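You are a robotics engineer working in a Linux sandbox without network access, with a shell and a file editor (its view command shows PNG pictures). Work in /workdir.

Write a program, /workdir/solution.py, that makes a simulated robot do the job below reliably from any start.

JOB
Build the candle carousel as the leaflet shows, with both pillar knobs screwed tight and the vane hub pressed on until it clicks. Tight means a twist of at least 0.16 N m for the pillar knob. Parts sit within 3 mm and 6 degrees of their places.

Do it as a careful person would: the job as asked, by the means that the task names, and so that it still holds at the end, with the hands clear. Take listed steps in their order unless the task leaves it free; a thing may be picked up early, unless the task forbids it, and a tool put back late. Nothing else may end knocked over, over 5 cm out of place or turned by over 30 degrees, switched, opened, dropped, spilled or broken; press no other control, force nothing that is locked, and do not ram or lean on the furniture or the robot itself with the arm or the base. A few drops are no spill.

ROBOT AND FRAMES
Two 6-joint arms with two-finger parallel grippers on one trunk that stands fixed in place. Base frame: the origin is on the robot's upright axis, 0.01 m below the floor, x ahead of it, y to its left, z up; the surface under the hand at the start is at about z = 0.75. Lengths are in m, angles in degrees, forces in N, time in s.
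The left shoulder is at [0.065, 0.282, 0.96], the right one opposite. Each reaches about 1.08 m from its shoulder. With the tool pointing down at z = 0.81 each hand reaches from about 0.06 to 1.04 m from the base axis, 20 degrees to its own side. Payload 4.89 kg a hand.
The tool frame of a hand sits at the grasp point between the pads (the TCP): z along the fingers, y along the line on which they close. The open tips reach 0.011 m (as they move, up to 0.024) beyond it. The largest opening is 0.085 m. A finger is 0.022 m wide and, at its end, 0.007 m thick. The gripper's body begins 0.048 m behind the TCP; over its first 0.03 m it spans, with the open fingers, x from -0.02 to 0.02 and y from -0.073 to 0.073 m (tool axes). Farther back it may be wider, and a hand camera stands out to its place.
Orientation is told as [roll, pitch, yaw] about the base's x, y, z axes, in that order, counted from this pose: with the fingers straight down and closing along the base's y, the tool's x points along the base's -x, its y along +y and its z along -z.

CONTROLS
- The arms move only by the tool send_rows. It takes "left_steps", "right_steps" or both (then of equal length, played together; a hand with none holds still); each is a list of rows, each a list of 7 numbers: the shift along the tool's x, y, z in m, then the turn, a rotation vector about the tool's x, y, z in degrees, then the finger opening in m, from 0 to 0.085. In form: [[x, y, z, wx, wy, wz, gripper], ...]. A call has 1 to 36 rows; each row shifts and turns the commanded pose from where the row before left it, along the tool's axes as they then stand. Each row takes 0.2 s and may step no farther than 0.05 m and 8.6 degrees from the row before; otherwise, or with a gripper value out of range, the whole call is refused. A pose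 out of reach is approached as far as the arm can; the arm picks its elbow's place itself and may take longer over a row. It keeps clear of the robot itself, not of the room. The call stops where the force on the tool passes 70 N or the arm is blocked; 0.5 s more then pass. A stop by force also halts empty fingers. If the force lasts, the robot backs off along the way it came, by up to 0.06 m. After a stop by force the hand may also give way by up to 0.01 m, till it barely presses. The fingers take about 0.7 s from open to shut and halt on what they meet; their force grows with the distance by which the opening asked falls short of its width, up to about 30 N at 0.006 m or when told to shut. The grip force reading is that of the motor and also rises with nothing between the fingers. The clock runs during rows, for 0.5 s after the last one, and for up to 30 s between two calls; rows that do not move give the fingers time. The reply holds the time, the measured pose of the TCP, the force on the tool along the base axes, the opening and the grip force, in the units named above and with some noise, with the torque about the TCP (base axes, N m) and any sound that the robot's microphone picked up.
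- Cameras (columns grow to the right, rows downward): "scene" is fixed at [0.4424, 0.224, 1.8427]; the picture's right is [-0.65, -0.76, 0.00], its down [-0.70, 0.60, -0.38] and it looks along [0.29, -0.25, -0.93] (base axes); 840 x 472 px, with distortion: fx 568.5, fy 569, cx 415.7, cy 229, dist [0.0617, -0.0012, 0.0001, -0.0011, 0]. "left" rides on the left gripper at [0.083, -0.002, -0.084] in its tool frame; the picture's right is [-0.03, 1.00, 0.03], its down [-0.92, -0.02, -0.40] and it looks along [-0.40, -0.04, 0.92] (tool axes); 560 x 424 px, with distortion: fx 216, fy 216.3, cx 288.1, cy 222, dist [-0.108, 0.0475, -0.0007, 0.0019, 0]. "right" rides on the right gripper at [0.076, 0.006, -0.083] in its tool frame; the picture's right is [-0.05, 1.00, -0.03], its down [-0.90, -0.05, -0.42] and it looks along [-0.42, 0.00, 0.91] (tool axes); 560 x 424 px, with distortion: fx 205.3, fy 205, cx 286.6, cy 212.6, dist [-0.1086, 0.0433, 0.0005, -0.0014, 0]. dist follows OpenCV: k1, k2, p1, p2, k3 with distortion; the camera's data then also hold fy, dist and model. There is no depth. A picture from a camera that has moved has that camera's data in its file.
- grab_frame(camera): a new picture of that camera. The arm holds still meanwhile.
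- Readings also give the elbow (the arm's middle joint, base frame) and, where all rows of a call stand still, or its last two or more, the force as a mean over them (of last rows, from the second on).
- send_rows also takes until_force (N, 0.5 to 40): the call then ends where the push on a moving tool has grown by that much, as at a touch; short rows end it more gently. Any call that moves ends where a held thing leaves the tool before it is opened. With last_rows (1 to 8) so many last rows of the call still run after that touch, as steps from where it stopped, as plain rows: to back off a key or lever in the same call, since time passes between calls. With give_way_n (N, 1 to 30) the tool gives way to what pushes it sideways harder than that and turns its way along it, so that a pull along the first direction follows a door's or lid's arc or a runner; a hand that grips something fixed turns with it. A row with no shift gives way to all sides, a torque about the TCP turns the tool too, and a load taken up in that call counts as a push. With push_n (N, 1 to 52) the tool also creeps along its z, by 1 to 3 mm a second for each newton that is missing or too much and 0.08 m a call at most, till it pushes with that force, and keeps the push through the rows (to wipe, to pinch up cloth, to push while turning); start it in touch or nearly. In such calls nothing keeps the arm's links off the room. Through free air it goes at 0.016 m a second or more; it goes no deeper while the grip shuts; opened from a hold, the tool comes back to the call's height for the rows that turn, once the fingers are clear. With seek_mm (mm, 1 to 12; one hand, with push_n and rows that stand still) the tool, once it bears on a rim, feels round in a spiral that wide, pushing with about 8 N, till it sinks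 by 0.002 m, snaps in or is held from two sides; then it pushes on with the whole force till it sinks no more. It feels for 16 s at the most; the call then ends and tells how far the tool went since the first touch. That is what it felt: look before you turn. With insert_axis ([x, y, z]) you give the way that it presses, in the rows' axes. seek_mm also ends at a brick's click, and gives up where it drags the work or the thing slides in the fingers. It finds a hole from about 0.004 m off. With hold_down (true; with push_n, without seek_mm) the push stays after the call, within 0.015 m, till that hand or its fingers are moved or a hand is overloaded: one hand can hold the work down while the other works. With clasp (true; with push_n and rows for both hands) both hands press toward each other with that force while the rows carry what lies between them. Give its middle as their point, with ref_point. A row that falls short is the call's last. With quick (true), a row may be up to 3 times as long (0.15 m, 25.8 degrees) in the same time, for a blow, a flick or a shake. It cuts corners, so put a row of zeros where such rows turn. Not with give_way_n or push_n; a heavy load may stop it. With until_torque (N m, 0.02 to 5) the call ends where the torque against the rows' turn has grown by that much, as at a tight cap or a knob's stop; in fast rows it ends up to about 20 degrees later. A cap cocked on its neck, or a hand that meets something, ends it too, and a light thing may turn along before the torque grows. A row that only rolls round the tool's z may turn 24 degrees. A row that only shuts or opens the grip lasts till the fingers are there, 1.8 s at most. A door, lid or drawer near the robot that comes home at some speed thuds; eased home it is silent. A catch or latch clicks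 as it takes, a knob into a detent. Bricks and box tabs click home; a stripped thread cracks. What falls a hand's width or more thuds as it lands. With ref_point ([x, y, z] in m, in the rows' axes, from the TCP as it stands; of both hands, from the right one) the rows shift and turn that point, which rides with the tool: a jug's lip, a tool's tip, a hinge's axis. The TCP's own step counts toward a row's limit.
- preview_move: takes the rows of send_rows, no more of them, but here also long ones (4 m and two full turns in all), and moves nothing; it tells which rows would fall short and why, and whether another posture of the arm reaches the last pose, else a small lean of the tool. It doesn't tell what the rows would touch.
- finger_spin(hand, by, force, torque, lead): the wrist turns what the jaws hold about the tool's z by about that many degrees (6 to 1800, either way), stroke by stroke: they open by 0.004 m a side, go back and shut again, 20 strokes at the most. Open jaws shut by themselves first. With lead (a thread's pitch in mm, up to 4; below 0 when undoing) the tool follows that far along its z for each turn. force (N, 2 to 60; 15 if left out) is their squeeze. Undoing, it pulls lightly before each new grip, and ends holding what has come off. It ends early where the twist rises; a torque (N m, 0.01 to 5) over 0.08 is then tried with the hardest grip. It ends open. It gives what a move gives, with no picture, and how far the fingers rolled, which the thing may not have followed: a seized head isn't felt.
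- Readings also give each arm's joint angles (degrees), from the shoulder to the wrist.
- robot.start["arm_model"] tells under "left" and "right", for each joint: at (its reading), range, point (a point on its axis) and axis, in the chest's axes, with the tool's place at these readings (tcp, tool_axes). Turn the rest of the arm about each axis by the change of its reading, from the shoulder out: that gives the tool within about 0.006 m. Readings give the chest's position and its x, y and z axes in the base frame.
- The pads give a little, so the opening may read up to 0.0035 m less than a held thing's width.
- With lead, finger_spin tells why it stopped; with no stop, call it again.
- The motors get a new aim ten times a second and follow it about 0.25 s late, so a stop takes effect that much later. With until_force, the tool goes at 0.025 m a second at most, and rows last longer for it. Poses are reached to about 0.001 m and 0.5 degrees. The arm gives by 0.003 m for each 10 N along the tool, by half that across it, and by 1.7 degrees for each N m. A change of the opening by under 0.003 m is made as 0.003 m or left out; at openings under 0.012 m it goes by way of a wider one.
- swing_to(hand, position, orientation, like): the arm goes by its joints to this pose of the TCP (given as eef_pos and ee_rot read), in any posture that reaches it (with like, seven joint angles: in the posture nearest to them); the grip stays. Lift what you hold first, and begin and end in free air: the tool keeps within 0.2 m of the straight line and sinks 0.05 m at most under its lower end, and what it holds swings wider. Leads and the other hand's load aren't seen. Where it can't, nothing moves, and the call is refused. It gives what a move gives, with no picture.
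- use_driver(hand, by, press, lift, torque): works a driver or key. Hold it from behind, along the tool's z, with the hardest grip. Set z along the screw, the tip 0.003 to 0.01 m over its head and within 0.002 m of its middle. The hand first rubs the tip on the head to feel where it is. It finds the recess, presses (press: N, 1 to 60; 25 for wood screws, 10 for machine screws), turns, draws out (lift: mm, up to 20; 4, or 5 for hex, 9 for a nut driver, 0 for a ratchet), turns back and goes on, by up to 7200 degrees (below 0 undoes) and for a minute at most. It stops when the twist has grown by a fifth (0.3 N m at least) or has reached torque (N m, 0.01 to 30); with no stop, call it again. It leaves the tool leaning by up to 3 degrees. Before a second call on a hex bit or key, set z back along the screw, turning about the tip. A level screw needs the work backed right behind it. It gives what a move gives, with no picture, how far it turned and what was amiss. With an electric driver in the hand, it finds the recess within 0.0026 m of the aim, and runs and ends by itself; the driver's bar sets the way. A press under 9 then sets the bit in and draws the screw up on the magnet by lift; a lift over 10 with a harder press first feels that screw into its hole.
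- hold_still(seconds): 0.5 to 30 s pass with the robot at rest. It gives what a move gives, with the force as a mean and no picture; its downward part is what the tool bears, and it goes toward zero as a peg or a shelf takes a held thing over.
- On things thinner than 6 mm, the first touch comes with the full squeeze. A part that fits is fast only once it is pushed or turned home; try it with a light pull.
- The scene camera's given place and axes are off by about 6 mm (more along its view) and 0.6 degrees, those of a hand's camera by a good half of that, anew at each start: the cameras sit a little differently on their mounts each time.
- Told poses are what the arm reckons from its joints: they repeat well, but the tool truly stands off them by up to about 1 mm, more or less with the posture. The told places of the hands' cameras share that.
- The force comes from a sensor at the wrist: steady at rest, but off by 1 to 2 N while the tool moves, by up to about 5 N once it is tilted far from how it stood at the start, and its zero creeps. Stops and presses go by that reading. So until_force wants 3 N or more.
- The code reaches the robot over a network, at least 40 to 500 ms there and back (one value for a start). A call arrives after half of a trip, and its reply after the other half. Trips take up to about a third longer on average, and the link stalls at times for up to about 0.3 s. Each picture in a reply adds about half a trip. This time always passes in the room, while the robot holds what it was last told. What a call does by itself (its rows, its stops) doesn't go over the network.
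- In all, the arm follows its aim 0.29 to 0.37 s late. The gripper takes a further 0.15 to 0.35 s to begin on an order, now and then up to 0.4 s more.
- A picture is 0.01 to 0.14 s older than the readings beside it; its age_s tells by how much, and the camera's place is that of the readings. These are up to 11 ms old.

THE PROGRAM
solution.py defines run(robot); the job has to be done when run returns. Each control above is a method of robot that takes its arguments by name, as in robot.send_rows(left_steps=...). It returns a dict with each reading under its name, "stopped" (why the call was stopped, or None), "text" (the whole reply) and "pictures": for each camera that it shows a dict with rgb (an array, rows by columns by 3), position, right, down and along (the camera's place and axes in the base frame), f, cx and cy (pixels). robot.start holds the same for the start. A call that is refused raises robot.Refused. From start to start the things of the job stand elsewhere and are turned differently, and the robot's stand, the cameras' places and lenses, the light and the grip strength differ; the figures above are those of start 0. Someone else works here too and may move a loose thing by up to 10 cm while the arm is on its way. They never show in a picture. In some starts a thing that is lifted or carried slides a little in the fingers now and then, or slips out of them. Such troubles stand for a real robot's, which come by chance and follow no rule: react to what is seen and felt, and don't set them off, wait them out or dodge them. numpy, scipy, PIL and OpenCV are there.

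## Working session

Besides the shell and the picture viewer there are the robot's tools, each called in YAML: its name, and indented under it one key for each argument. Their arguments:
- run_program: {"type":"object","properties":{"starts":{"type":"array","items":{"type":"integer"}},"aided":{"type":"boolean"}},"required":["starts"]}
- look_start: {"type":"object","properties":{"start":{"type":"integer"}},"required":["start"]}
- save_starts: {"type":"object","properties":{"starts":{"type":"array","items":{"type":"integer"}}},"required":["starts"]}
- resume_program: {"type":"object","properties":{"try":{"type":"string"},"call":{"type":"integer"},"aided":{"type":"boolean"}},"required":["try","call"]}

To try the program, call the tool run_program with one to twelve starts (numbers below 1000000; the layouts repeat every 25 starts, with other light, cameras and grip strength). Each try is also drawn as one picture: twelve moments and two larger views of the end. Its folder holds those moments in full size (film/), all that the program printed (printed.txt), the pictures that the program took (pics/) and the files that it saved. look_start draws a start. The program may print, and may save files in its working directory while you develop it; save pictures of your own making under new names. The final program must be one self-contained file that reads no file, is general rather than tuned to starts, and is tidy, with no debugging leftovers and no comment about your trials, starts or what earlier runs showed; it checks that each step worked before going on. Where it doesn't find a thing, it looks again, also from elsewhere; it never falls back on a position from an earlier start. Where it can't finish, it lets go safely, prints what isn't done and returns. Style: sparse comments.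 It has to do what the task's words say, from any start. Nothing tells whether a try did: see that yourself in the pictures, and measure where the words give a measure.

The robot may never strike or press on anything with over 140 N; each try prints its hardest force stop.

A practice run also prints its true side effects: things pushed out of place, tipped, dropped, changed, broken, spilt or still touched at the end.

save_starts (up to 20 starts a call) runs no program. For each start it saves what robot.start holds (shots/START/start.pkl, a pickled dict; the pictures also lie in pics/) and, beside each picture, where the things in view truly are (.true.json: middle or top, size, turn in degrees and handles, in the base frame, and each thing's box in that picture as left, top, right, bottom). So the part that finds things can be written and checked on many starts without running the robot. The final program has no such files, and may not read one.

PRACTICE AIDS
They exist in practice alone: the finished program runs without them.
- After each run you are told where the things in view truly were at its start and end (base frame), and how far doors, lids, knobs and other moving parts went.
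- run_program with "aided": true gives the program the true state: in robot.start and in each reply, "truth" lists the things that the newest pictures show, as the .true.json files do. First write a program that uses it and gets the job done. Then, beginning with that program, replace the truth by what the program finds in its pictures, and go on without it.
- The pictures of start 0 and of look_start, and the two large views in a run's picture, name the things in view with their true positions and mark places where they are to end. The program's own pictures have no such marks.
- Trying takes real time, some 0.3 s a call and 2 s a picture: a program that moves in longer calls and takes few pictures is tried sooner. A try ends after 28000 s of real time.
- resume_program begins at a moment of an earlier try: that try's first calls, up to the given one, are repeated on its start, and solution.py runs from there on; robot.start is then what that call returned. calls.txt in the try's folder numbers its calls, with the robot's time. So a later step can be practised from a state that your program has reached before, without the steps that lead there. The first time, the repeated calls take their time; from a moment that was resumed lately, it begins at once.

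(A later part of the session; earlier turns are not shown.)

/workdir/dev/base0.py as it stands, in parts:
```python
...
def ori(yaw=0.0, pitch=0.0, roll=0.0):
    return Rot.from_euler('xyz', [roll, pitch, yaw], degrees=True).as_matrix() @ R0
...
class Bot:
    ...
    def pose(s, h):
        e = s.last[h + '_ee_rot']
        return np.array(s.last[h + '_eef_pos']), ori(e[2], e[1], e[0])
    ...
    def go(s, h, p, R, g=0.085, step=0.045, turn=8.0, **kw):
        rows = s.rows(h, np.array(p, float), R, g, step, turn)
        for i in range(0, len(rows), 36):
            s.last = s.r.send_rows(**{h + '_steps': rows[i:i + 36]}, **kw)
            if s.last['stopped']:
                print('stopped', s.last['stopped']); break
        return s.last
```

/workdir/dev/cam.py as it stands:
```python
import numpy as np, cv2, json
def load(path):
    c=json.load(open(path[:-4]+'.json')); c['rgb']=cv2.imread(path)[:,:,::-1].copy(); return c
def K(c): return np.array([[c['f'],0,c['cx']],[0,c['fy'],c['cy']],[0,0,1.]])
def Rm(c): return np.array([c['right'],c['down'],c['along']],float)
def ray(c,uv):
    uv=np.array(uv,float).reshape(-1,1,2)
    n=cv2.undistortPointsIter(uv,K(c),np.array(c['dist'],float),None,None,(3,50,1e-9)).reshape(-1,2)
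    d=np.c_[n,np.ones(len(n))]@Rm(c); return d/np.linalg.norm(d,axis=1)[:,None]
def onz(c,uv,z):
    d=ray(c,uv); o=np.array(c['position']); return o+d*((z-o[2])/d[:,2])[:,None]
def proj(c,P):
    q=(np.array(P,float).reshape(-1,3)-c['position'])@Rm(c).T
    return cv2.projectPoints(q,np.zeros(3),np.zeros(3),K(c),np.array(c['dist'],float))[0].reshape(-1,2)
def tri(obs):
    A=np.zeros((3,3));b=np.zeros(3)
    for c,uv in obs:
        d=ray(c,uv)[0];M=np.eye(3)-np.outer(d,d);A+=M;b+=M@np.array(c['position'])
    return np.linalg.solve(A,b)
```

```bash
cd /workdir/dev; cat > ortho.py <<'E'
from cam import *
import pickle
def truth(s):
    seen={}
    for c in ['scene','left','right']:
        for t in json.load(open(f'/workdir/shots/{s}/pics/000_{c}.true.json'))['things']:
            seen[(t['name'],tuple(t['centre']))]=t
    return list(seen.values())
if __name__=='__main__':
  ims=[]
  for s in range(27):
    c=load(f'../shots/{s}/pics/000_scene.png'); T=truth(s)
    b=[t for t in T if t['name']=='carousel base'][0]; z=b['foot_top_z'][0]
    X,Y=np.meshgrid(np.arange(1.3,.45,-.0025),np.arange(.7,-.8,-.0025),indexing='ij')
    uv=proj(c,np.c_[X.ravel(),Y.ravel(),np.full(X.size,z)]).astype(np.float32).reshape(*X.shape,2)
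    im=cv2.remap(c['rgb'],uv,None,cv2.INTER_CUBIC)[:,:,::-1].copy(); cv2.putText(im,str(s),(5,25),0,1,(0,255,255),2); ims.append(im)
    d=pickle.load(open(f'../shots/{s}/start.pkl','rb'))
    tt=[t for t in T if t['name']=='turntable']
    print(s,z,b['centre'][:2],b['yaw'],'tt',[(t['centre'][:2],round(t['foot_top_z'][0]-z,3),t['tilt']) for t in tt],'vanes',[(t['tilt'],round(t['centre'][2]-z,3)) for t in T if t['name']=='vane'],[ (t['name'],t['tilt']) for t in T if t['tilt']>2 and t['name'] not in('vane',)], set(t['name'] for t in T)-{'carousel base','turntable','snowman','fir tree','pillar','crossbar','vane','cream tealight'})
    print('     ',d['left_eef_pos'],d['left_ee_rot'],d['right_eef_pos'],d['right_ee_rot'],c['position'],c['f'],d['pictures']['left']['f'],d['pictures']['right']['f'])
  for k in range(3):
    cv2.imwrite(f'../tmp/o{k}.png',np.vstack([np.hstack(ims[9*k+3*i:9*k+3*i+3]) for i in range(3)]))
E
python3 ortho.py
```

```text
0 0.75 [0.814, 0.0] -112.0 tt [([0.871, -0.291], 0.012, 0)] vanes [(35, 0.006), (77, 0.011), (35, 0.006), (3, 0.022), (35, 0.006), (35, 0.006)] [] set()
      [0.631, 0.3071, 1.0661] [0.0, 0.0, 0.0] [0.6838, -0.2325, 1.0046] [0.0, 0.0, 0.0] [0.4424, 0.224, 1.8427] 568.5 216.0 205.3
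1 0.734 [0.923, -0.109] 94.0 tt [([0.967, -0.541], 0.012, 0)] vanes [(35, 0.007), (35, 0.007), (35, 0.007), (35, 0.007), (3, 0.022), (3, 0.022)] [] set()
      [0.5569, 0.0641, 1.0705] [0.0, 0.0, 0.0] [0.547, -0.3424, 1.0581] [0.0, 0.0, 0.0] [0.5663, -0.1546, 1.8842] 634.0 193.2 166.8
2 0.73 [0.891, -0.053] -64.0 tt [([1.067, -0.399], 0.0, 0)] vanes [(35, 0.007), (35, 0.007), (35, 0.007), (3, 0.023), (3, 0.023), (3, 0.023)] [] set()
      [0.5653, 0.2064, 1.0279] [0.0, 0.0, -0.1] [0.6908, -0.3493, 0.9936] [0.0, 0.0, -0.1] [0.5487, 0.0139, 1.893] 569.2 166.7 212.9
3 0.737 [0.868, 0.055] -99.0 tt [([0.995, -0.383], 0.0, 0)] vanes [(3, 0.022), (3, 0.022), (3, 0.022), (35, 0.007), (35, 0.007), (35, 0.007)] [] set()
      [0.5895, 0.3466, 1.0303] [0.0, 0.0, 0.0] [0.6027, -0.1952, 1.0142] [0.0, 0.0, -0.1] [0.6538, -0.0453, 1.8559] 417.3 194.4 207.3
4 0.741 [0.751, 0.225] -63.0 tt [([0.899, -0.082], 0.012, 0)] vanes [(35, 0.007), (3, 0.023), (35, 0.007), (35, 0.007), (3, 0.023), (35, 0.007)] [] set()
      [0.6087, 0.5258, 1.0416] [0.0, 0.0, 0.0] [0.5543, -0.084, 1.0527] [0.0, 0.0, 0.0] [0.6072, -0.1157, 1.8337] 498.1 194.9 169.3
5 0.741 [0.82, 0.018] -87.0 tt [([0.873, -0.384], 0.0, 0)] vanes [(35, 0.007), (54, 0.009), (35, 0.007), (35, 0.007), (3, 0.022), (3, 0.022)] [] set()
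      [0.5034, 0.2462, 1.0702] [0.0, 0.0, 0.0] [0.6733, -0.2491, 1.0101] [0.0, -0.1, 0.0] [0.4908, 0.2921, 1.853] 490.6 164.6 181.5
6 0.75 [0.839, 0.102] -5.0 tt [([0.964, -0.263], 0.0, 0)] vanes [(35, 0.007), (3, 0.022), (3, 0.022), (35, 0.007), (35, 0.007), (35, 0.007)] [] set()
      [0.5775, 0.2663, 1.089] [0.0, 0.0, 0.0] [0.563, -0.2293, 1.0469] [0.1, 0.1, -0.1] [0.5207, 0.1385, 1.8803] 549.9 195.0 196.5
7 0.732 [0.857, -0.326] 174.0 tt [([0.857, -0.644], 0.0, 0)] vanes [(35, 0.007), (35, 0.007), (35, 0.007), (35, 0.007), (35, 0.007), (35, 0.007)] [] set()
      [0.5572, -0.0589, 1.0536] [0.0, 0.0, 0.0] [0.5085, -0.5233, 1.0491] [0.0, 0.0, 0.0] [0.5564, -0.0995, 1.8714] 464.8 190.4 169.9
8 0.741 [0.845, 0.046] 2.0 tt [([0.986, -0.173], 0.0, 0)] vanes [(35, 0.007), (35, 0.007), (3, 0.023), (35, 0.007), (35, 0.007), (3, 0.023)] [] set()
      [0.6621, 0.2498, 1.0642] [0.0, 0.0, 0.1] [0.5792, -0.3001, 1.0363] [0.0, 0.0, 0.0] [0.5394, 0.005, 1.8537] 547.1 187.7 185.3
9 0.75 [0.816, -0.031] -106.0 tt [([1.02, -0.319], 0.0, 0)] vanes [(3, 0.022), (35, 0.006), (35, 0.006), (35, 0.006), (35, 0.006), (35, 0.006)] [] set()
      [0.6558, 0.2624, 0.9985] [0.0, 0.0, 0.0] [0.5809, -0.3366, 1.067] [0.0, 0.0, 0.0] [0.4091, -0.0098, 1.8887] 470.3 187.4 189.9
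10 0.739 [0.866, -0.24] -101.0 tt [([0.804, -0.565], 0.012, 0)] vanes [(35, 0.006), (35, 0.006), (3, 0.022), (35, 0.006), (3, 0.022), (3, 0.022)] [] set()
      [0.6544, 0.0422, 0.9935] [0.0, 0.0, 0.0] [0.5956, -0.5216, 1.0033] [0.0, 0.0, 0.0] [0.5881, -0.0361, 1.8637] 483.2 167.9 194.5
11 0.749 [0.762, -0.055] -96.0 tt [([0.927, -0.517], 0.0, 0)] vanes [(13, 0.004), (35, 0.007), (35, 0.007), (35, 0.007), (35, 0.007), (35, 0.007)] [] set()
      [0.6424, 0.0728, 1.0072] [-0.1, 0.0, 0.0] [0.5706, -0.3627, 1.0108] [0.0, 0.0, 0.0] [0.4916, -0.354, 1.8724] 461.8 183.7 195.3
12 0.749 [0.823, -0.115] -74.0 tt [([0.865, -0.513], 0.0, 0)] vanes [(35, 0.007), (77, 0.012), (35, 0.007), (35, 0.007), (3, 0.022), (3, 0.022)] [] set()
      [0.555, 0.0776, 1.0845] [0.0, 0.0, 0.0] [0.5992, -0.5133, 1.0983] [0.0, 0.0, -0.1] [0.4356, -0.2657, 1.8814] 413.9 199.1 174.9
13 0.733 [0.842, -0.155] -90.0 tt [([0.755, -0.61], 0.0, 0)] vanes [(35, 0.007), (35, 0.007), (35, 0.007), (35, 0.007), (3, 0.022), (35, 0.007)] [] set()
      [0.5459, 0.1275, 1.0526] [0.0, 0.0, -0.1] [0.639, -0.3452, 1.0259] [0.0, 0.0, -0.1] [0.6178, 0.2054, 1.8356] 493.4 212.2 220.1
14 0.749 [0.831, -0.042] -109.0 tt [([0.884, -0.435], 0.012, 0)] vanes [(35, 0.006), (5, 0.021), (35, 0.006), (35, 0.006), (35, 0.006), (35, 0.006)] [] set()
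      [0.514, 0.2229, 1.0809] [0.0, 0.0, 0.0] [0.6314, -0.2998, 1.0609] [0.0, 0.0, 0.0] [0.424, 0.1872, 1.869] 554.3 190.6 155.4
15 0.744 [0.881, -0.149] 176.0 tt [([0.935, -0.598], 0.0, 0)] vanes [(3, 0.022), (35, 0.007), (3, 0.022), (35, 0.007), (35, 0.007), (3, 0.022)] [] set()
      [0.5592, 0.0381, 1.0687] [0.0, 0.0, 0.0] [0.5106, -0.421, 1.0268] [0.0, 0.0, 0.0] [0.5372, -0.4082, 1.8588] 414.2 173.9 196.0
16 0.731 [0.849, -0.145] -100.0 tt [([1.006, -0.564], 0.0, 0)] vanes [(35, 0.007), (35, 0.007), (35, 0.007), (35, 0.007), (35, 0.007), (35, 0.007)] [] set()
      [0.5507, 0.1032, 1.0314] [0.0, 0.0, 0.1] [0.6533, -0.4253, 1.015] [0.1, 0.1, 0.0] [0.4676, 0.1669, 2.1902] 627.8 190.0 177.1
17 0.734 [0.87, -0.119] -109.0 tt [([0.894, -0.583], 0.0, 0)] vanes [(35, 0.007), (3, 0.022), (35, 0.007), (35, 0.007), (3, 0.022), (35, 0.007)] [] set()
      [0.5409, 0.1464, 0.987] [0.0, 0.0, 0.0] [0.4824, -0.3467, 1.0342] [0.0, 0.0, 0.0] [0.5444, -0.1512, 1.9172] 659.8 185.9 184.1
18 0.737 [0.944, 0.186] -170.0 tt [([1.107, -0.132], 0.0, 0)] vanes [(35, 0.007), (35, 0.007), (35, 0.007), (3, 0.022), (35, 0.007), (3, 0.022)] [] set()
      [0.459, 0.3854, 1.0713] [0.0, 0.0, -0.1] [0.5463, -0.124, 1.0126] [0.1, 0.1, 0.0] [0.4422, 0.2598, 1.8113] 569.1 169.3 168.9
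19 0.743 [0.808, -0.156] -101.0 tt [([0.801, -0.593], 0.012, 0)] vanes [(35, 0.007), (35, 0.007), (35, 0.007), (35, 0.007), (35, 0.007), (35, 0.007)] [] set()
      [0.5562, 0.0706, 1.0653] [0.0, 0.0, 0.0] [0.5412, -0.4141, 1.0196] [0.0, 0.1, 0.0] [0.4257, 0.0064, 1.8403] 621.4 176.0 175.3
20 0.733 [0.829, 0.06] -83.0 tt [([1.021, -0.298], 0.0, 0)] vanes [(35, 0.007), (3, 0.022), (35, 0.007), (35, 0.007), (35, 0.007), (35, 0.007)] [] set()
      [0.6918, 0.3121, 0.976] [0.0, 0.0, 0.1] [0.6211, -0.2397, 1.0077] [0.0, 0.0, 0.0] [0.596, -0.2723, 1.8554] 435.9 189.2 198.0
21 0.744 [0.857, -0.012] -115.0 tt [([0.982, -0.407], 0.0, 0)] vanes [(35, 0.007), (3, 0.022), (35, 0.007), (35, 0.007), (35, 0.007), (35, 0.007)] [] set()
      [0.5058, 0.2407, 1.0736] [0.0, 0.1, 0.0] [0.6764, -0.3713, 1.09] [0.0, 0.0, 0.0] [0.5968, 0.0303, 1.8587] 514.5 180.6 187.4
22 0.733 [0.902, -0.164] -172.0 tt [([0.88, -0.552], 0.0, 0)] vanes [(35, 0.006), (35, 0.006), (3, 0.022), (35, 0.006), (3, 0.022), (35, 0.006)] [] set()
      [0.5494, 0.1104, 1.0056] [0.0, 0.0, 0.0] [0.6765, -0.4139, 1.0225] [0.1, 0.0, 0.0] [0.5206, -1.2624, 1.5607] 640.4 219.0 202.7
23 0.743 [0.879, -0.092] -36.0 tt [([0.629, -0.455], 0.0, 0)] vanes [(35, 0.007), (35, 0.007), (0, 0.023), (35, 0.007), (7, 0.022), (35, 0.007)] [] set()
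      [0.5301, 0.1815, 1.0282] [-0.1, 0.0, -0.1] [0.6014, -0.414, 1.0404] [0.0, -0.1, 0.0] [0.6025, 0.0388, 1.8907] 436.0 203.6 171.9
24 0.74 [0.796, -0.026] -97.0 tt [([0.981, -0.323], 0.012, 0)] vanes [(3, 0.022), (35, 0.007), (35, 0.007), (35, 0.007), (3, 0.022), (3, 0.022)] [] set()
      [0.5393, 0.1493, 1.0552] [0.1, 0.0, 0.1] [0.5422, -0.2893, 1.0033] [0.0, 0.0, -0.1] [0.5883, -0.0773, 1.8673] 460.6 252.0 201.1
25 0.735 [0.814, 0.0] -112.0 tt [([0.871, -0.291], 0.012, 0)] vanes [(35, 0.007), (77, 0.012), (35, 0.007), (3, 0.022), (35, 0.007), (35, 0.007)] [] set()
      [0.6232, 0.2124, 1.0856] [0.1, 0.0, 0.0] [0.5245, -0.1973, 1.0122] [0.0, 0.0, 0.0] [0.5734, -0.3053, 1.8408] 436.8 171.3 173.9
26 0.734 [0.923, -0.109] 94.0 tt [([0.967, -0.541], 0.012, 0)] vanes [(35, 0.007), (35, 0.007), (35, 0.007), (35, 0.007), (3, 0.022), (3, 0.022)] [] set()
      [0.5817, 0.1571, 1.0667] [0.0, 0.0, 0.0] [0.5337, -0.4048, 1.0768] [0.0, 0.0, 0.0] [0.6061, -0.4681, 1.8309] 410.0 198.1 190.9
```

View /workdir/tmp/o1.png

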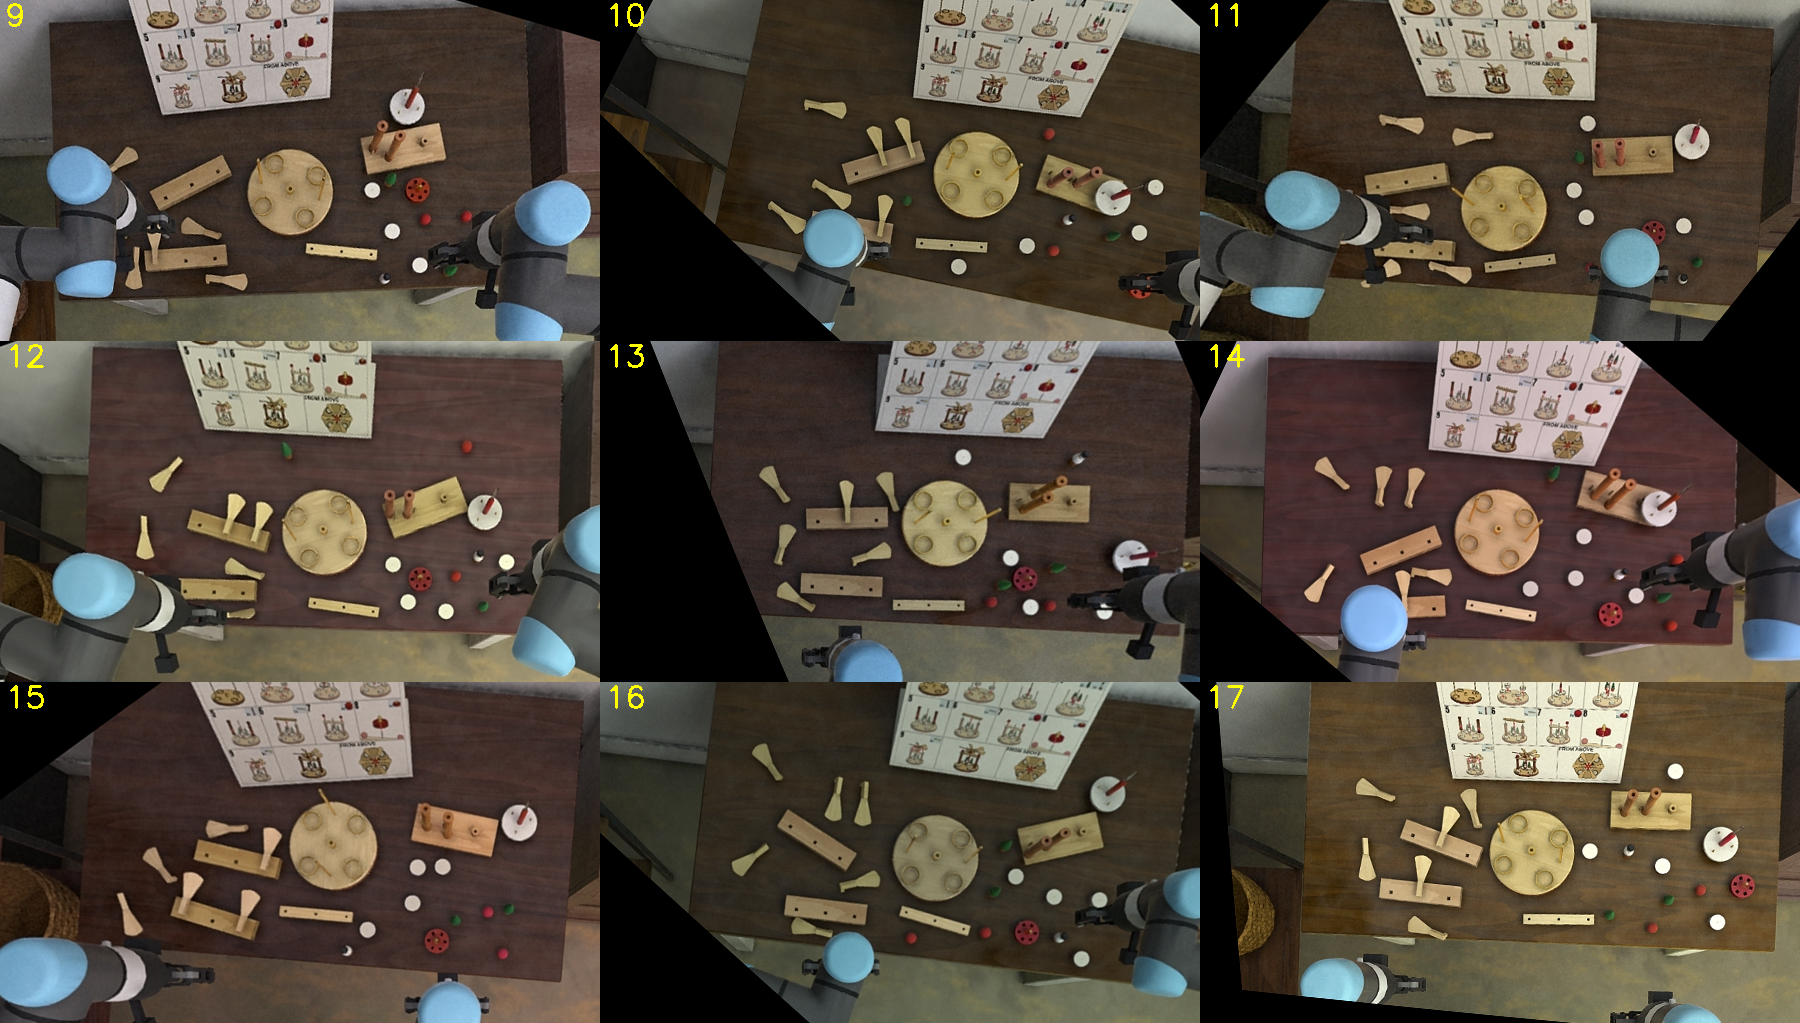

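View /workdir/tmp/o2.png

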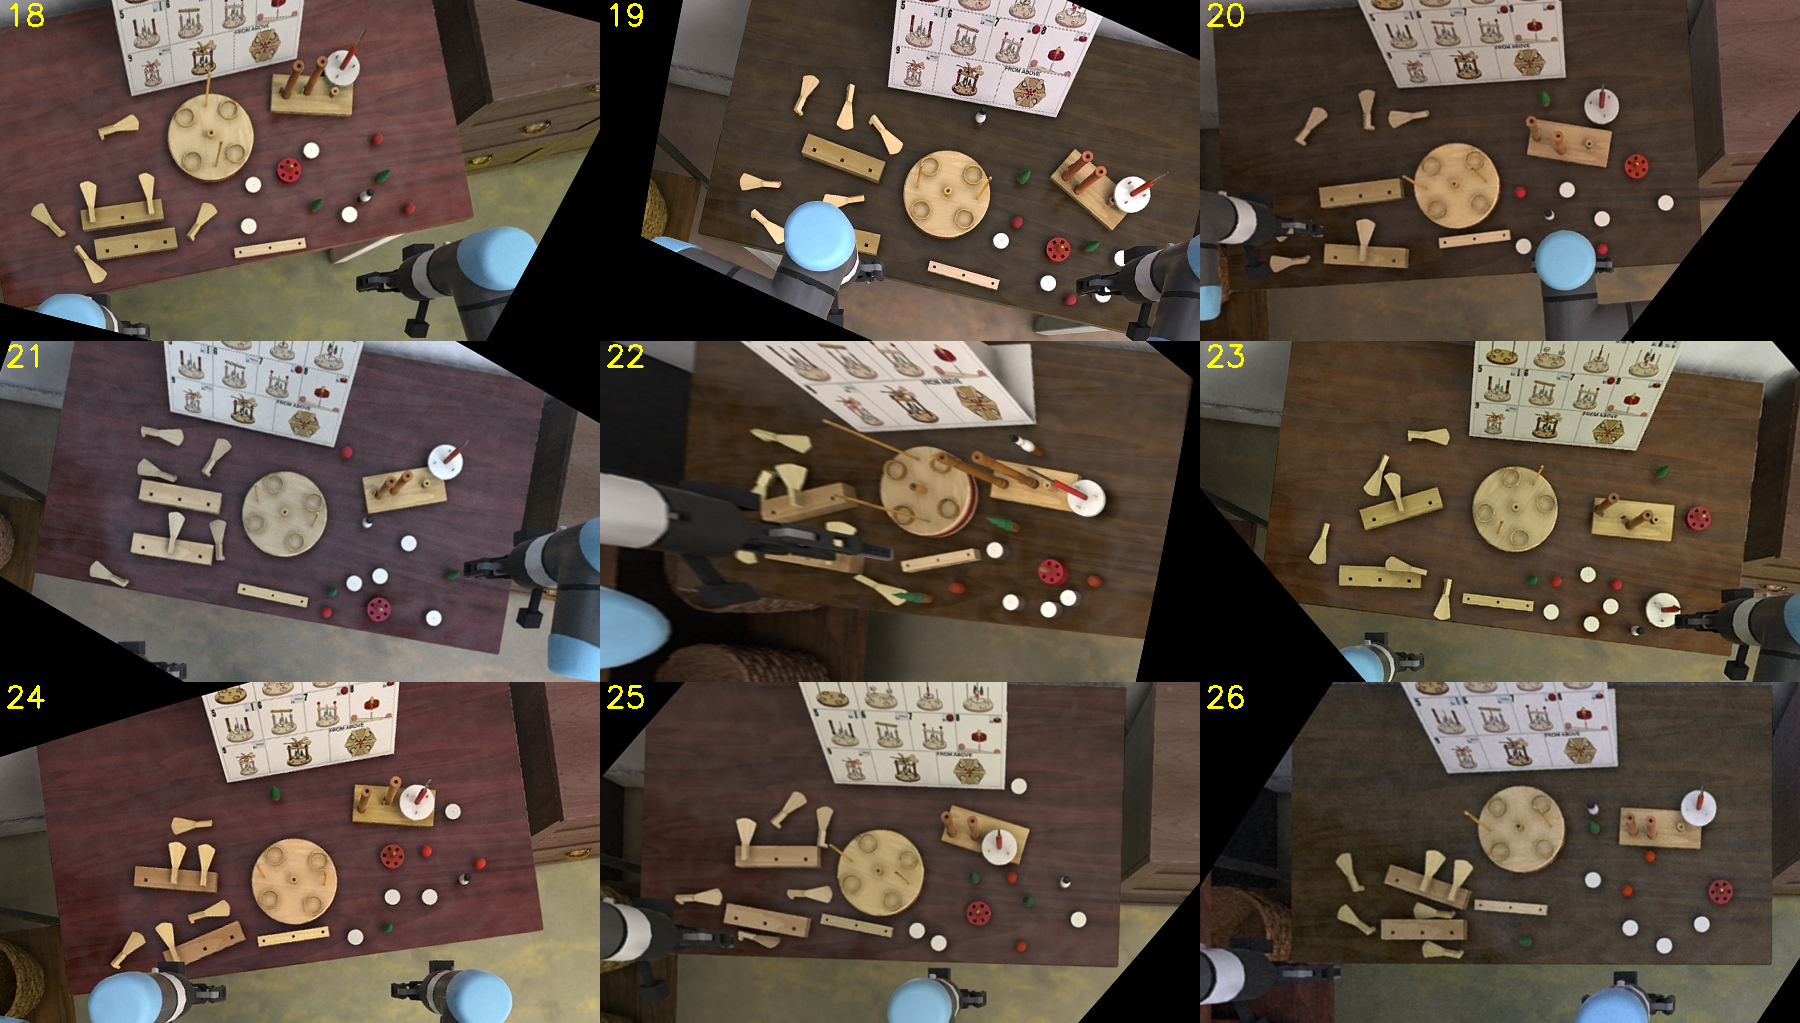

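```bash
cd /workdir; cat dev/base0.py > solution.py; cat >> solution.py <<'E'
import os
def campose(b, h):
    c = b.r.start['pictures'][h]; e = b.r.start[h+'_ee_rot']; R = ori(e[2], e[1], e[0])
    return R.T @ (c['position'] - np.array(b.r.start[h+'_eef_pos'])), R.T @ c['along']
def view(b, h, target, dist, R):
    cp, ca = campose(b, h)
    p = np.array(target) - R @ (ca * dist + cp)
    r = b.go(h, p, R)
    print(p, r[h+'_eef_pos'], list(r['pictures']))
    return r
def run(robot):
    print(os.getcwd(), os.listdir('.'), [a for a in dir(robot)])
    b = Bot(robot)
    t=time.time()
    b.go('left', [0.6, 0.45, 1.1], ori())
    print(b.last['text'], list(b.last), time.time()-t)
    b.go('right', [0.8, -0.2, 1.1], ori(0,-30))
    A=np.array([1.0395,0.101,0.75]); U=np.array([-0.015,-0.418,0]); V=np.array([0.15,-0.005,0.257])
    for v,us in ((0.78,(.87,.62,.38,.13)),(0.47,(.13,.38,.62,.87))):
        for u in us:
            view(b,'right',A+U*u+V*v,0.16 if v>.5 else 0.18,ori(0,-25 if v>.5 else -15))
            t=time.time(); robot.grab_frame(camera='right'); print('pic',time.time()-t)
    for u in (.8,.5,.15):
        view(b,'right',A+U*u+V*.17,0.26,ori(0,0)); robot.grab_frame(camera='right')
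    b.go('right', [0.7, -0.3, 1.1], ori())
    print(b.last['text'])
E
```

```text
(no output)
```

run_program:
  starts: [0]
  aided: true

```text
start 0: the program ran to its end; ended at 23 s after 25 calls; force stops 0; side effects: none; picture: runs/003_start0/film.png
truly, at the start (base frame, m): carousel base middle [0.814, 0.0, 0.828], turned -112.0 degrees; turntable middle [0.871, -0.291, 0.841], turned -156.0 degrees; snowman middle [0.79, -0.451, 0.78], turned 172.0 degrees; fir tree middle [0.803, -0.23, 0.78], turned -24.0 degrees; fir tree middle [0.745, -0.362, 0.78], turned -88.0 degrees; pillar middle [0.913, -0.175, 0.818], turned 172.0 degrees; pillar middle [0.904, -0.233, 0.818], turned -43.0 degrees; crossbar middle [0.686, 0.061, 0.756], turned -101.0 degrees; vane middle [0.753, 0.45, 0.756], turned -86.0 degrees; vane middle [0.651, 0.302, 0.761], turned -105.0 degrees; vane middle [0.762, 0.176, 0.756], turned -90.0 degrees; vane middle [0.893, 0.326, 0.772], turned 0.0 degrees; vane middle [0.972, 0.23, 0.756], turned -41.0 degrees; vane middle [0.93, 0.143, 0.756], turned -3.0 degrees; cream tealight middle [0.7, -0.485, 0.758], turned -44.0 degrees; cream tealight middle [1.027, -0.339, 0.758], turned -135.0 degrees
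truly, at the end (base frame, m): carousel base middle [0.814, 0.0, 0.828], turned -112.0 degrees; turntable middle [0.871, -0.291, 0.841], turned -156.0 degrees; snowman middle [0.79, -0.451, 0.78], turned 172.0 degrees; fir tree middle [0.803, -0.23, 0.78], turned -24.0 degrees; fir tree middle [0.745, -0.362, 0.78], turned -88.0 degrees; pillar middle [0.913, -0.175, 0.818], turned 172.0 degrees; pillar middle [0.904, -0.233, 0.818], turned -43.0 degrees; crossbar middle [0.686, 0.061, 0.756], turned -101.0 degrees; vane middle [0.753, 0.45, 0.756], turned -86.0 degrees; vane middle [0.651, 0.302, 0.761], turned -105.0 degrees; vane middle [0.762, 0.176, 0.756], turned -90.0 degrees; vane middle [0.893, 0.326, 0.772], turned 0.0 degrees; vane middle [0.972, 0.23, 0.756], turned -41.0 degrees; vane middle [0.93, 0.143, 0.756], turned -3.0 degrees; cream tealight middle [0.7, -0.485, 0.758], turned -44.0 degrees; cream tealight middle [1.027, -0.339, 0.758], turned -135.0 degrees
ot: [0.0, 0.0, 0.0]
right_wrist_force: [-0.1, -0.1, 0.0]
right_ft_torque: [0.01, -0.03, 0.0]
right_opening: 0.0852
right_grasp_force: 0.1
right_joint angles: [4.9, 22.2, 0.0, 83.7, 105.8, 90.0, 4.8]
right_elbow: [0.2191, -0.3989, 1.3541]
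left joints allow a turn about the tool's z of: [150.0, -190.0]
chest position: [0.0, -0.0001, 0.96]
chest axes: [[1.0, 0.0001, 0.0], [-0.0001, 1.0, 0.0001], [0.0, -0.0001, 1.0]] ['stopped', 'text', 't', 'left_eef_pos', 'left_ee_rot', 'left_wrist_force', 'left_ft_torque', 'left_opening', 'left_grasp_force', 'left_joint angles', 'left_elbow', 'right_eef_pos', 'right_ee_rot', 'right_wrist_force', 'right_ft_torque', 'right_opening', 'right_grasp_force', 'right_joint angles', 'right_elbow', "left joints allow a turn about the tool's z of", 'chest position', 'chest axes', 'truth', 'pictures'] 1.1693191528320312
[ 1.12492613 -0.273208    1.01017423] [1.0319, -0.2531, 1.0349] []
pic 0.9021048545837402
[ 1.12867613 -0.168708    1.01017423] [1.033, -0.2519, 1.0341] []
pic 0.6169371604919434
[ 1.13227613 -0.068388    1.01017423] [1.0331, -0.2497, 1.0337] []
pic 0.6457793712615967
[1.13602613 0.036112   1.01017423] [1.033, -0.2458, 1.0327] []
pic 0.651228666305542
[1.08728607 0.037606   0.94810432] [1.0325, -0.2416, 1.0312] []
pic 0.8151969909667969
[ 1.08353607 -0.066894    0.94810432] [1.0328, -0.2381, 1.0292] []
pic 0.5938630104064941
[ 1.07993607 -0.167214    0.94810432] [1.0323, -0.2365, 1.0272] []
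pic 0.6509525775909424
[ 1.07618607 -0.271714    0.94810432] [1.033, -0.2383, 1.0253] []
pic 0.708153486251831
[ 1.018978 -0.241178  0.946168] [1.0309, -0.2376, 1.0219] []
[ 1.023478 -0.115778  0.946168] [1.0297, -0.2365, 1.0198] []
[1.028728 0.030522 0.946168] [1.0287, -0.2328, 1.0187] []
t: 23.0
left_eef_pos: [0.5998, 0.4496, 1.1006]
left_ee_rot: [0.0, 0.0, 0.0]
left_wrist_force: [-0.6, 0.1, 0.4]
left_ft_torque: [-0.01, -0.04, -0.02]
left_opening: 0.0852
left_grasp_force: 0.2
left_joint angles: [-17.5, 4.6, 0.0, 91.4, 96.0, 90.0, -17.5]
left_elbow: [0.095, 0.4241, 1.384]
right_eef_pos: [0.6988, -0.2993, 1.0997]
right_ee_rot: [0.3, -0.3, -0.1]
right_wrist_force: [0.1, 0.1, 0.5]
right_ft_torque: [-0.02, 0.03, -0.02]
right_opening: 0.0852
right_grasp_force: 0.1
right_joint angles: [-1.3, 19.8, 0.0, 73.0, 93.0, 89.7, -1.2]
right_elbow: [0.2039, -0.416, 1.36]
right joints allow a turn about the tool's z of: [170.0, -170.0]
chest position: [-0.0002, -0.0, 0.96]
chest axes: [[1.0, -0.0001, 0.0001], [0.0001, 1.0, 0.0], [-0.0001, 0.0, 1.0]]
```

```bash
cd /workdir; ls runs/003_start0 runs/003_start0/pics | head -60; head -30 runs/003_start0/printed.txt; cat runs/003_start0/calls.txt | cut -c1-400 | head
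```

```text
runs/003_start0:
calls.txt
film
film.png
pics
printed.txt
solution.py

runs/003_start0/pics:
000_left.json
000_left.png
000_right.json
000_right.png
000_scene.json
000_scene.png
005_right.json
005_right.png
007_right.json
007_right.png
009_right.json
009_right.png
011_right.json
011_right.png
014_right.json
014_right.png
016_right.json
016_right.png
018_right.json
018_right.png
020_right.json
020_right.png
023_right.json
023_right.png
025_right.json
025_right.png
027_right.json
027_right.png
/workdir/runs/003_start0 ['.link', 'solution.py', 'printed.txt', 'pics'] ['Refused', '__class__', '__copy__', '__deepcopy__', '__delattr__', '__dict__', '__dir__', '__doc__', '__eq__', '__firstlineno__', '__format__', '__ge__', '__getattr__', '__getattribute__', '__getstate__', '__gt__', '__hash__', '__init__', '__init_subclass__', '__le__', '__lt__', '__module__', '__ne__', '__new__', '__reduce__', '__reduce_ex__', '__repr__', '__setattr__', '__sizeof__', '__static_attributes__', '__str__', '__subclasshook__', '__weakref__', '_answer', '_n', 'start']
t: 1.6
left_eef_pos: [0.6, 0.4497, 1.1006]
left_ee_rot: [-0.2, 0.0, 0.0]
left_wrist_force: [0.1, -0.8, 0.0]
left_ft_torque: [0.12, 0.03, -0.02]
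left_opening: 0.0852
left_grasp_force: 0.2
left_joint angles: [-17.6, 4.6, 0.0, 91.4, 96.0, 89.8, -17.6]
left_elbow: [0.094, 0.4241, 1.384]
right_eef_pos: [0.6839, -0.2325, 1.0046]
right_ee_rot: [0.0, 0.0, 0.0]
right_wrist_force: [-0.1, -0.1, 0.0]
right_ft_torque: [0.01, -0.03, 0.0]
right_opening: 0.0852
right_grasp_force: 0.1
right_joint angles: [4.9, 22.2, 0.0, 83.7, 105.8, 90.0, 4.8]
right_elbow: [0.2191, -0.3989, 1.3541]
left joints allow a turn about the tool's z of: [150.0, -190.0]
chest position: [0.0, -0.0001, 0.96]
chest axes: [[1.0, 0.0001, 0.0], [-0.0001, 1.0, 0.0001], [0.0, -0.0001, 1.0]] ['stopped', 'text', 't', 'left_eef_pos', 'left_ee_rot', 'left_wrist_force', 'left_ft_torque', 'left_opening', 'left_grasp_force', 'left_joint angles', 'left_elbow', 'right_eef_pos', 'right_ee_rot', 'right_wrist_force', 'right_ft_torque', 'right_opening', 'right_grasp_force', 'right_joint angles', 'right_elbow', "left joints allow a turn about the tool's z of", 'chest position', 'chest axes', 'truth', 'pictures'] 1.1693191528320312
[ 1.12492613 -0.273208    1.01017423] [1.0319, -0.2531, 1.0349] []
pic 0.9021048545837402
[ 1.12867613 -0.168708    1.01017423] [1.033, -0.2519, 1.0341] []
pic 0.6169371604919434
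[ 1.13227613 -0.068388    1.01017423] [1.0331, -0.2497, 1.0337] []
pic 0.6457793712615967
[1.13602613 0.036112   1.01017423] [1.033, -0.2458, 1.0327] []
pic 0.651228666305542
[1.08728607 0.037606   0.94810432] [1.0325, -0.2416, 1.0312] []
1 1.6 s send_rows
2 3.2 s send_rows
3 5.4 s send_rows
4 5.7 s grab_frame
5 6.8 s send_rows
6 7.1 s grab_frame
7 8.3 s send_rows
8 8.5 s grab_frame
9 9.7 s send_rows
10 10.0 s grab_frame
```

View /workdir/runs/003_start0/film.png

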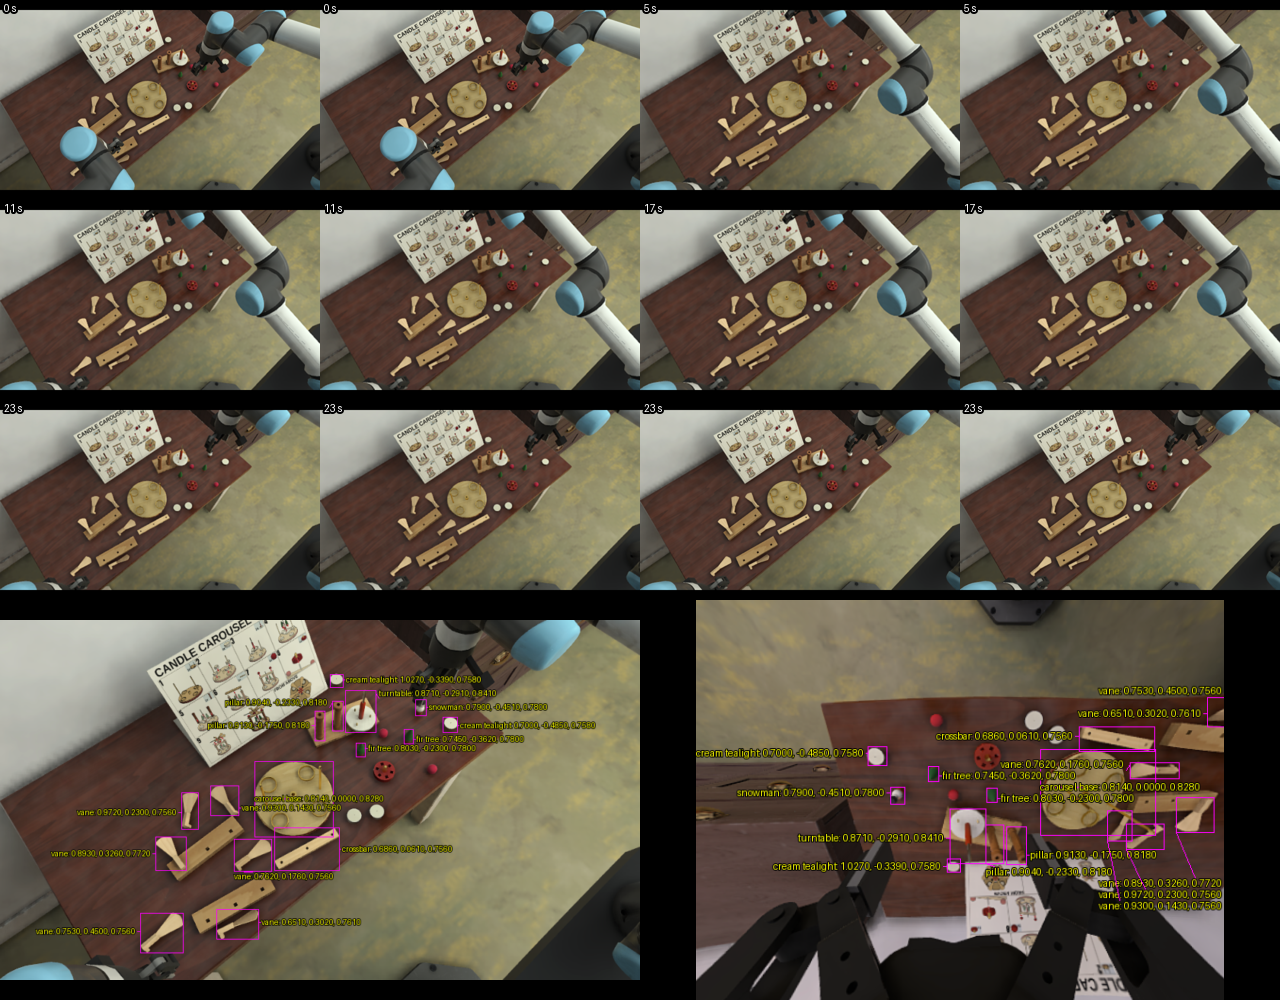

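```bash
cd /workdir; cat >> dev/base0.py <<'E'

def ik(h, p, R):
    m = 1.0 if h == 'right' else -1.0
    M = np.array([1.0, m, 1.0])
    z = R[:, 2] * M; x = R[:, 0] * M
    w = np.asarray(p) * M - np.array([0.06, -0.42, 0.96]) - 0.242 * z
    r = math.hypot(w[0], w[1])
    if r < 0.2: return None
    q1 = math.atan2(w[1], w[0]) - math.asin(0.134 / r)
    e = np.array([math.cos(q1), math.sin(q1), 0]); n = np.array([-e[1], e[0], 0])
    a = np.cross(z, n); s = np.linalg.norm(a); a /= s
    q6 = math.atan2(s, z @ n)
    u, v = (w - 0.1 * a) @ e, (w - 0.1 * a)[2]
    d = math.hypot(u, v)
    c = (d * d - 0.425 ** 2 - 0.392 ** 2) / (2 * 0.425 * 0.392)
    if abs(c) > 1: return None
    q4 = math.acos(c)
    q2 = math.atan2(u, v) - math.atan2(0.392 * math.sin(q4), 0.425 + 0.392 * c)
    q5 = q2 + q4 + math.atan2(a[2], a @ e)
    q7 = math.atan2(np.cross(-a, x) @ z, -a @ x)
    return np.degrees([q1, q2, 0, q4, q5, q6, q7])
def campose(b, h):
    c = b.r.start['pictures'][h]; e = b.r.start[h+'_ee_rot']; R = ori(e[2], e[1], e[0])
    return R.T @ (c['position'] - np.array(b.r.start[h+'_eef_pos'])), R.T @ c['along']
def view(b, h, target, dist, R, g=0.085, zmin=0):
    cp, ca = campose(b, h)
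    while True:
        p = np.array(target) - R @ (ca * dist + cp)
        q = ik(h, p, R)
        if q is not None and q[3] > 15 and p[2]>zmin: break
        dist += 0.005
        if dist>0.6: print('no view'); return
    b.go(h, p, R, g)
    r = b.last = b.r.grab_frame(camera=h)
    print(b.r._n, round(dist,3), p.round(4), r[h+'_eef_pos'], q.round(1), r[h+'_joint angles'])
    return r
E
cat dev/base0.py > solution.py; cat >> solution.py <<'E'
def run(robot):
    b = Bot(robot)
    b.go('left', [0.6, 0.45, 1.1], ori())
    b.go('right', [0.8, -0.2, 1.1], ori(0,-30))
    A=np.array([1.0395,0.101,0.75]); U=np.array([-0.015,-0.418,0]); V=np.array([0.15,-0.005,0.257])
    for v,us in ((0.78,(.87,.62,.38,.13)),(0.47,(.13,.38,.62,.87))):
        for u in us:
            view(b,'right',A+U*u+V*v,0.16 if v>.5 else 0.19,ori(15,-50 if v>.5 else -28),zmin=0.99)
    for u in (.8,.5,.15):
        view(b,'right',A+U*u+V*.17,0.26,ori(10,-15),zmin=.97)
    b.go('right', [0.7, -0.3, 1.1], ori(30,10,20))
    print(b.last['text'], ik('right',*b.pose('right')))
    b.go('left', [0.7, 0.3, 1.1], ori(30,10,20))
    print(b.last['text'], ik('left',*b.pose('left')))
E
```

```text
(no output)
```

run_program:
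  starts: [0]

```text
start 0: the program crashed; ended at 6 s after 4 calls; force stops 0; side effects: none; picture: runs/004_start0/film.png
truly, at the start (base frame, m): carousel base middle [0.814, 0.0, 0.828], turned -112.0 degrees; turntable middle [0.871, -0.291, 0.841], turned -156.0 degrees; snowman middle [0.79, -0.451, 0.78], turned 172.0 degrees; fir tree middle [0.803, -0.23, 0.78], turned -24.0 degrees; fir tree middle [0.745, -0.362, 0.78], turned -88.0 degrees; pillar middle [0.913, -0.175, 0.818], turned 172.0 degrees; pillar middle [0.904, -0.233, 0.818], turned -43.0 degrees; crossbar middle [0.686, 0.061, 0.756], turned -101.0 degrees; vane middle [0.753, 0.45, 0.756], turned -86.0 degrees; vane middle [0.651, 0.302, 0.761], turned -105.0 degrees; vane middle [0.762, 0.176, 0.756], turned -90.0 degrees; vane middle [0.893, 0.326, 0.772], turned 0.0 degrees; vane middle [0.972, 0.23, 0.756], turned -41.0 degrees; vane middle [0.93, 0.143, 0.756], turned -3.0 degrees; cream tealight middle [0.7, -0.485, 0.758], turned -44.0 degrees; cream tealight middle [1.027, -0.339, 0.758], turned -135.0 degrees
truly, at the end (base frame, m): carousel base middle [0.814, 0.0, 0.828], turned -112.0 degrees; turntable middle [0.871, -0.291, 0.841], turned -156.0 degrees; snowman middle [0.79, -0.451, 0.78], turned 172.0 degrees; fir tree middle [0.803, -0.23, 0.78], turned -24.0 degrees; fir tree middle [0.745, -0.362, 0.78], turned -88.0 degrees; pillar middle [0.913, -0.175, 0.818], turned 172.0 degrees; pillar middle [0.904, -0.233, 0.818], turned -43.0 degrees; crossbar middle [0.686, 0.061, 0.756], turned -101.0 degrees; vane middle [0.753, 0.45, 0.756], turned -86.0 degrees; vane middle [0.651, 0.302, 0.761], turned -105.0 degrees; vane middle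 [0.762, 0.176, 0.756], turned -90.0 degrees; vane middle [0.893, 0.326, 0.772], turned 0.0 degrees; vane middle [0.972, 0.23, 0.756], turned -41.0 degrees; vane middle [0.93, 0.143, 0.756], turned -3.0 degrees; cream tealight middle [0.7, -0.485, 0.758], turned -44.0 degrees; cream tealight middle [1.027, -0.339, 0.758], turned -135.0 degrees
Traceback (most recent call last):
  File "solution.py", line 77, in run
    view(b,'right',A+U*u+V*v,0.16 if v>.5 else 0.19,ori(15,-50 if v>.5 else -28),zmin=0.99)
    ~~~~^^^^^^^^^^^^^^^^^^^^^^^^^^^^^^^^^^^^^^^^^^^^^^^^^^^^^^^^^^^^^^^^^^^^^^^^^^^^^^^^^^^
  File "solution.py", line 68, in view
    print(b.r._n, round(dist,3), p.round(4), r[h+'_eef_pos'], q.round(1), r[h+'_joint angles'])
                                             ~^^^^^^^^^^^^^^
KeyError: 'right_eef_pos'
```

```bash
cd /workdir; sed -i 's/    r = b.last = b.r.grab_frame(camera=h)/    r = b.last; b.r.grab_frame(camera=h)/; s/print(b.r._n, /print(/' dev/base0.py solution.py
```

```text
(no output)
```

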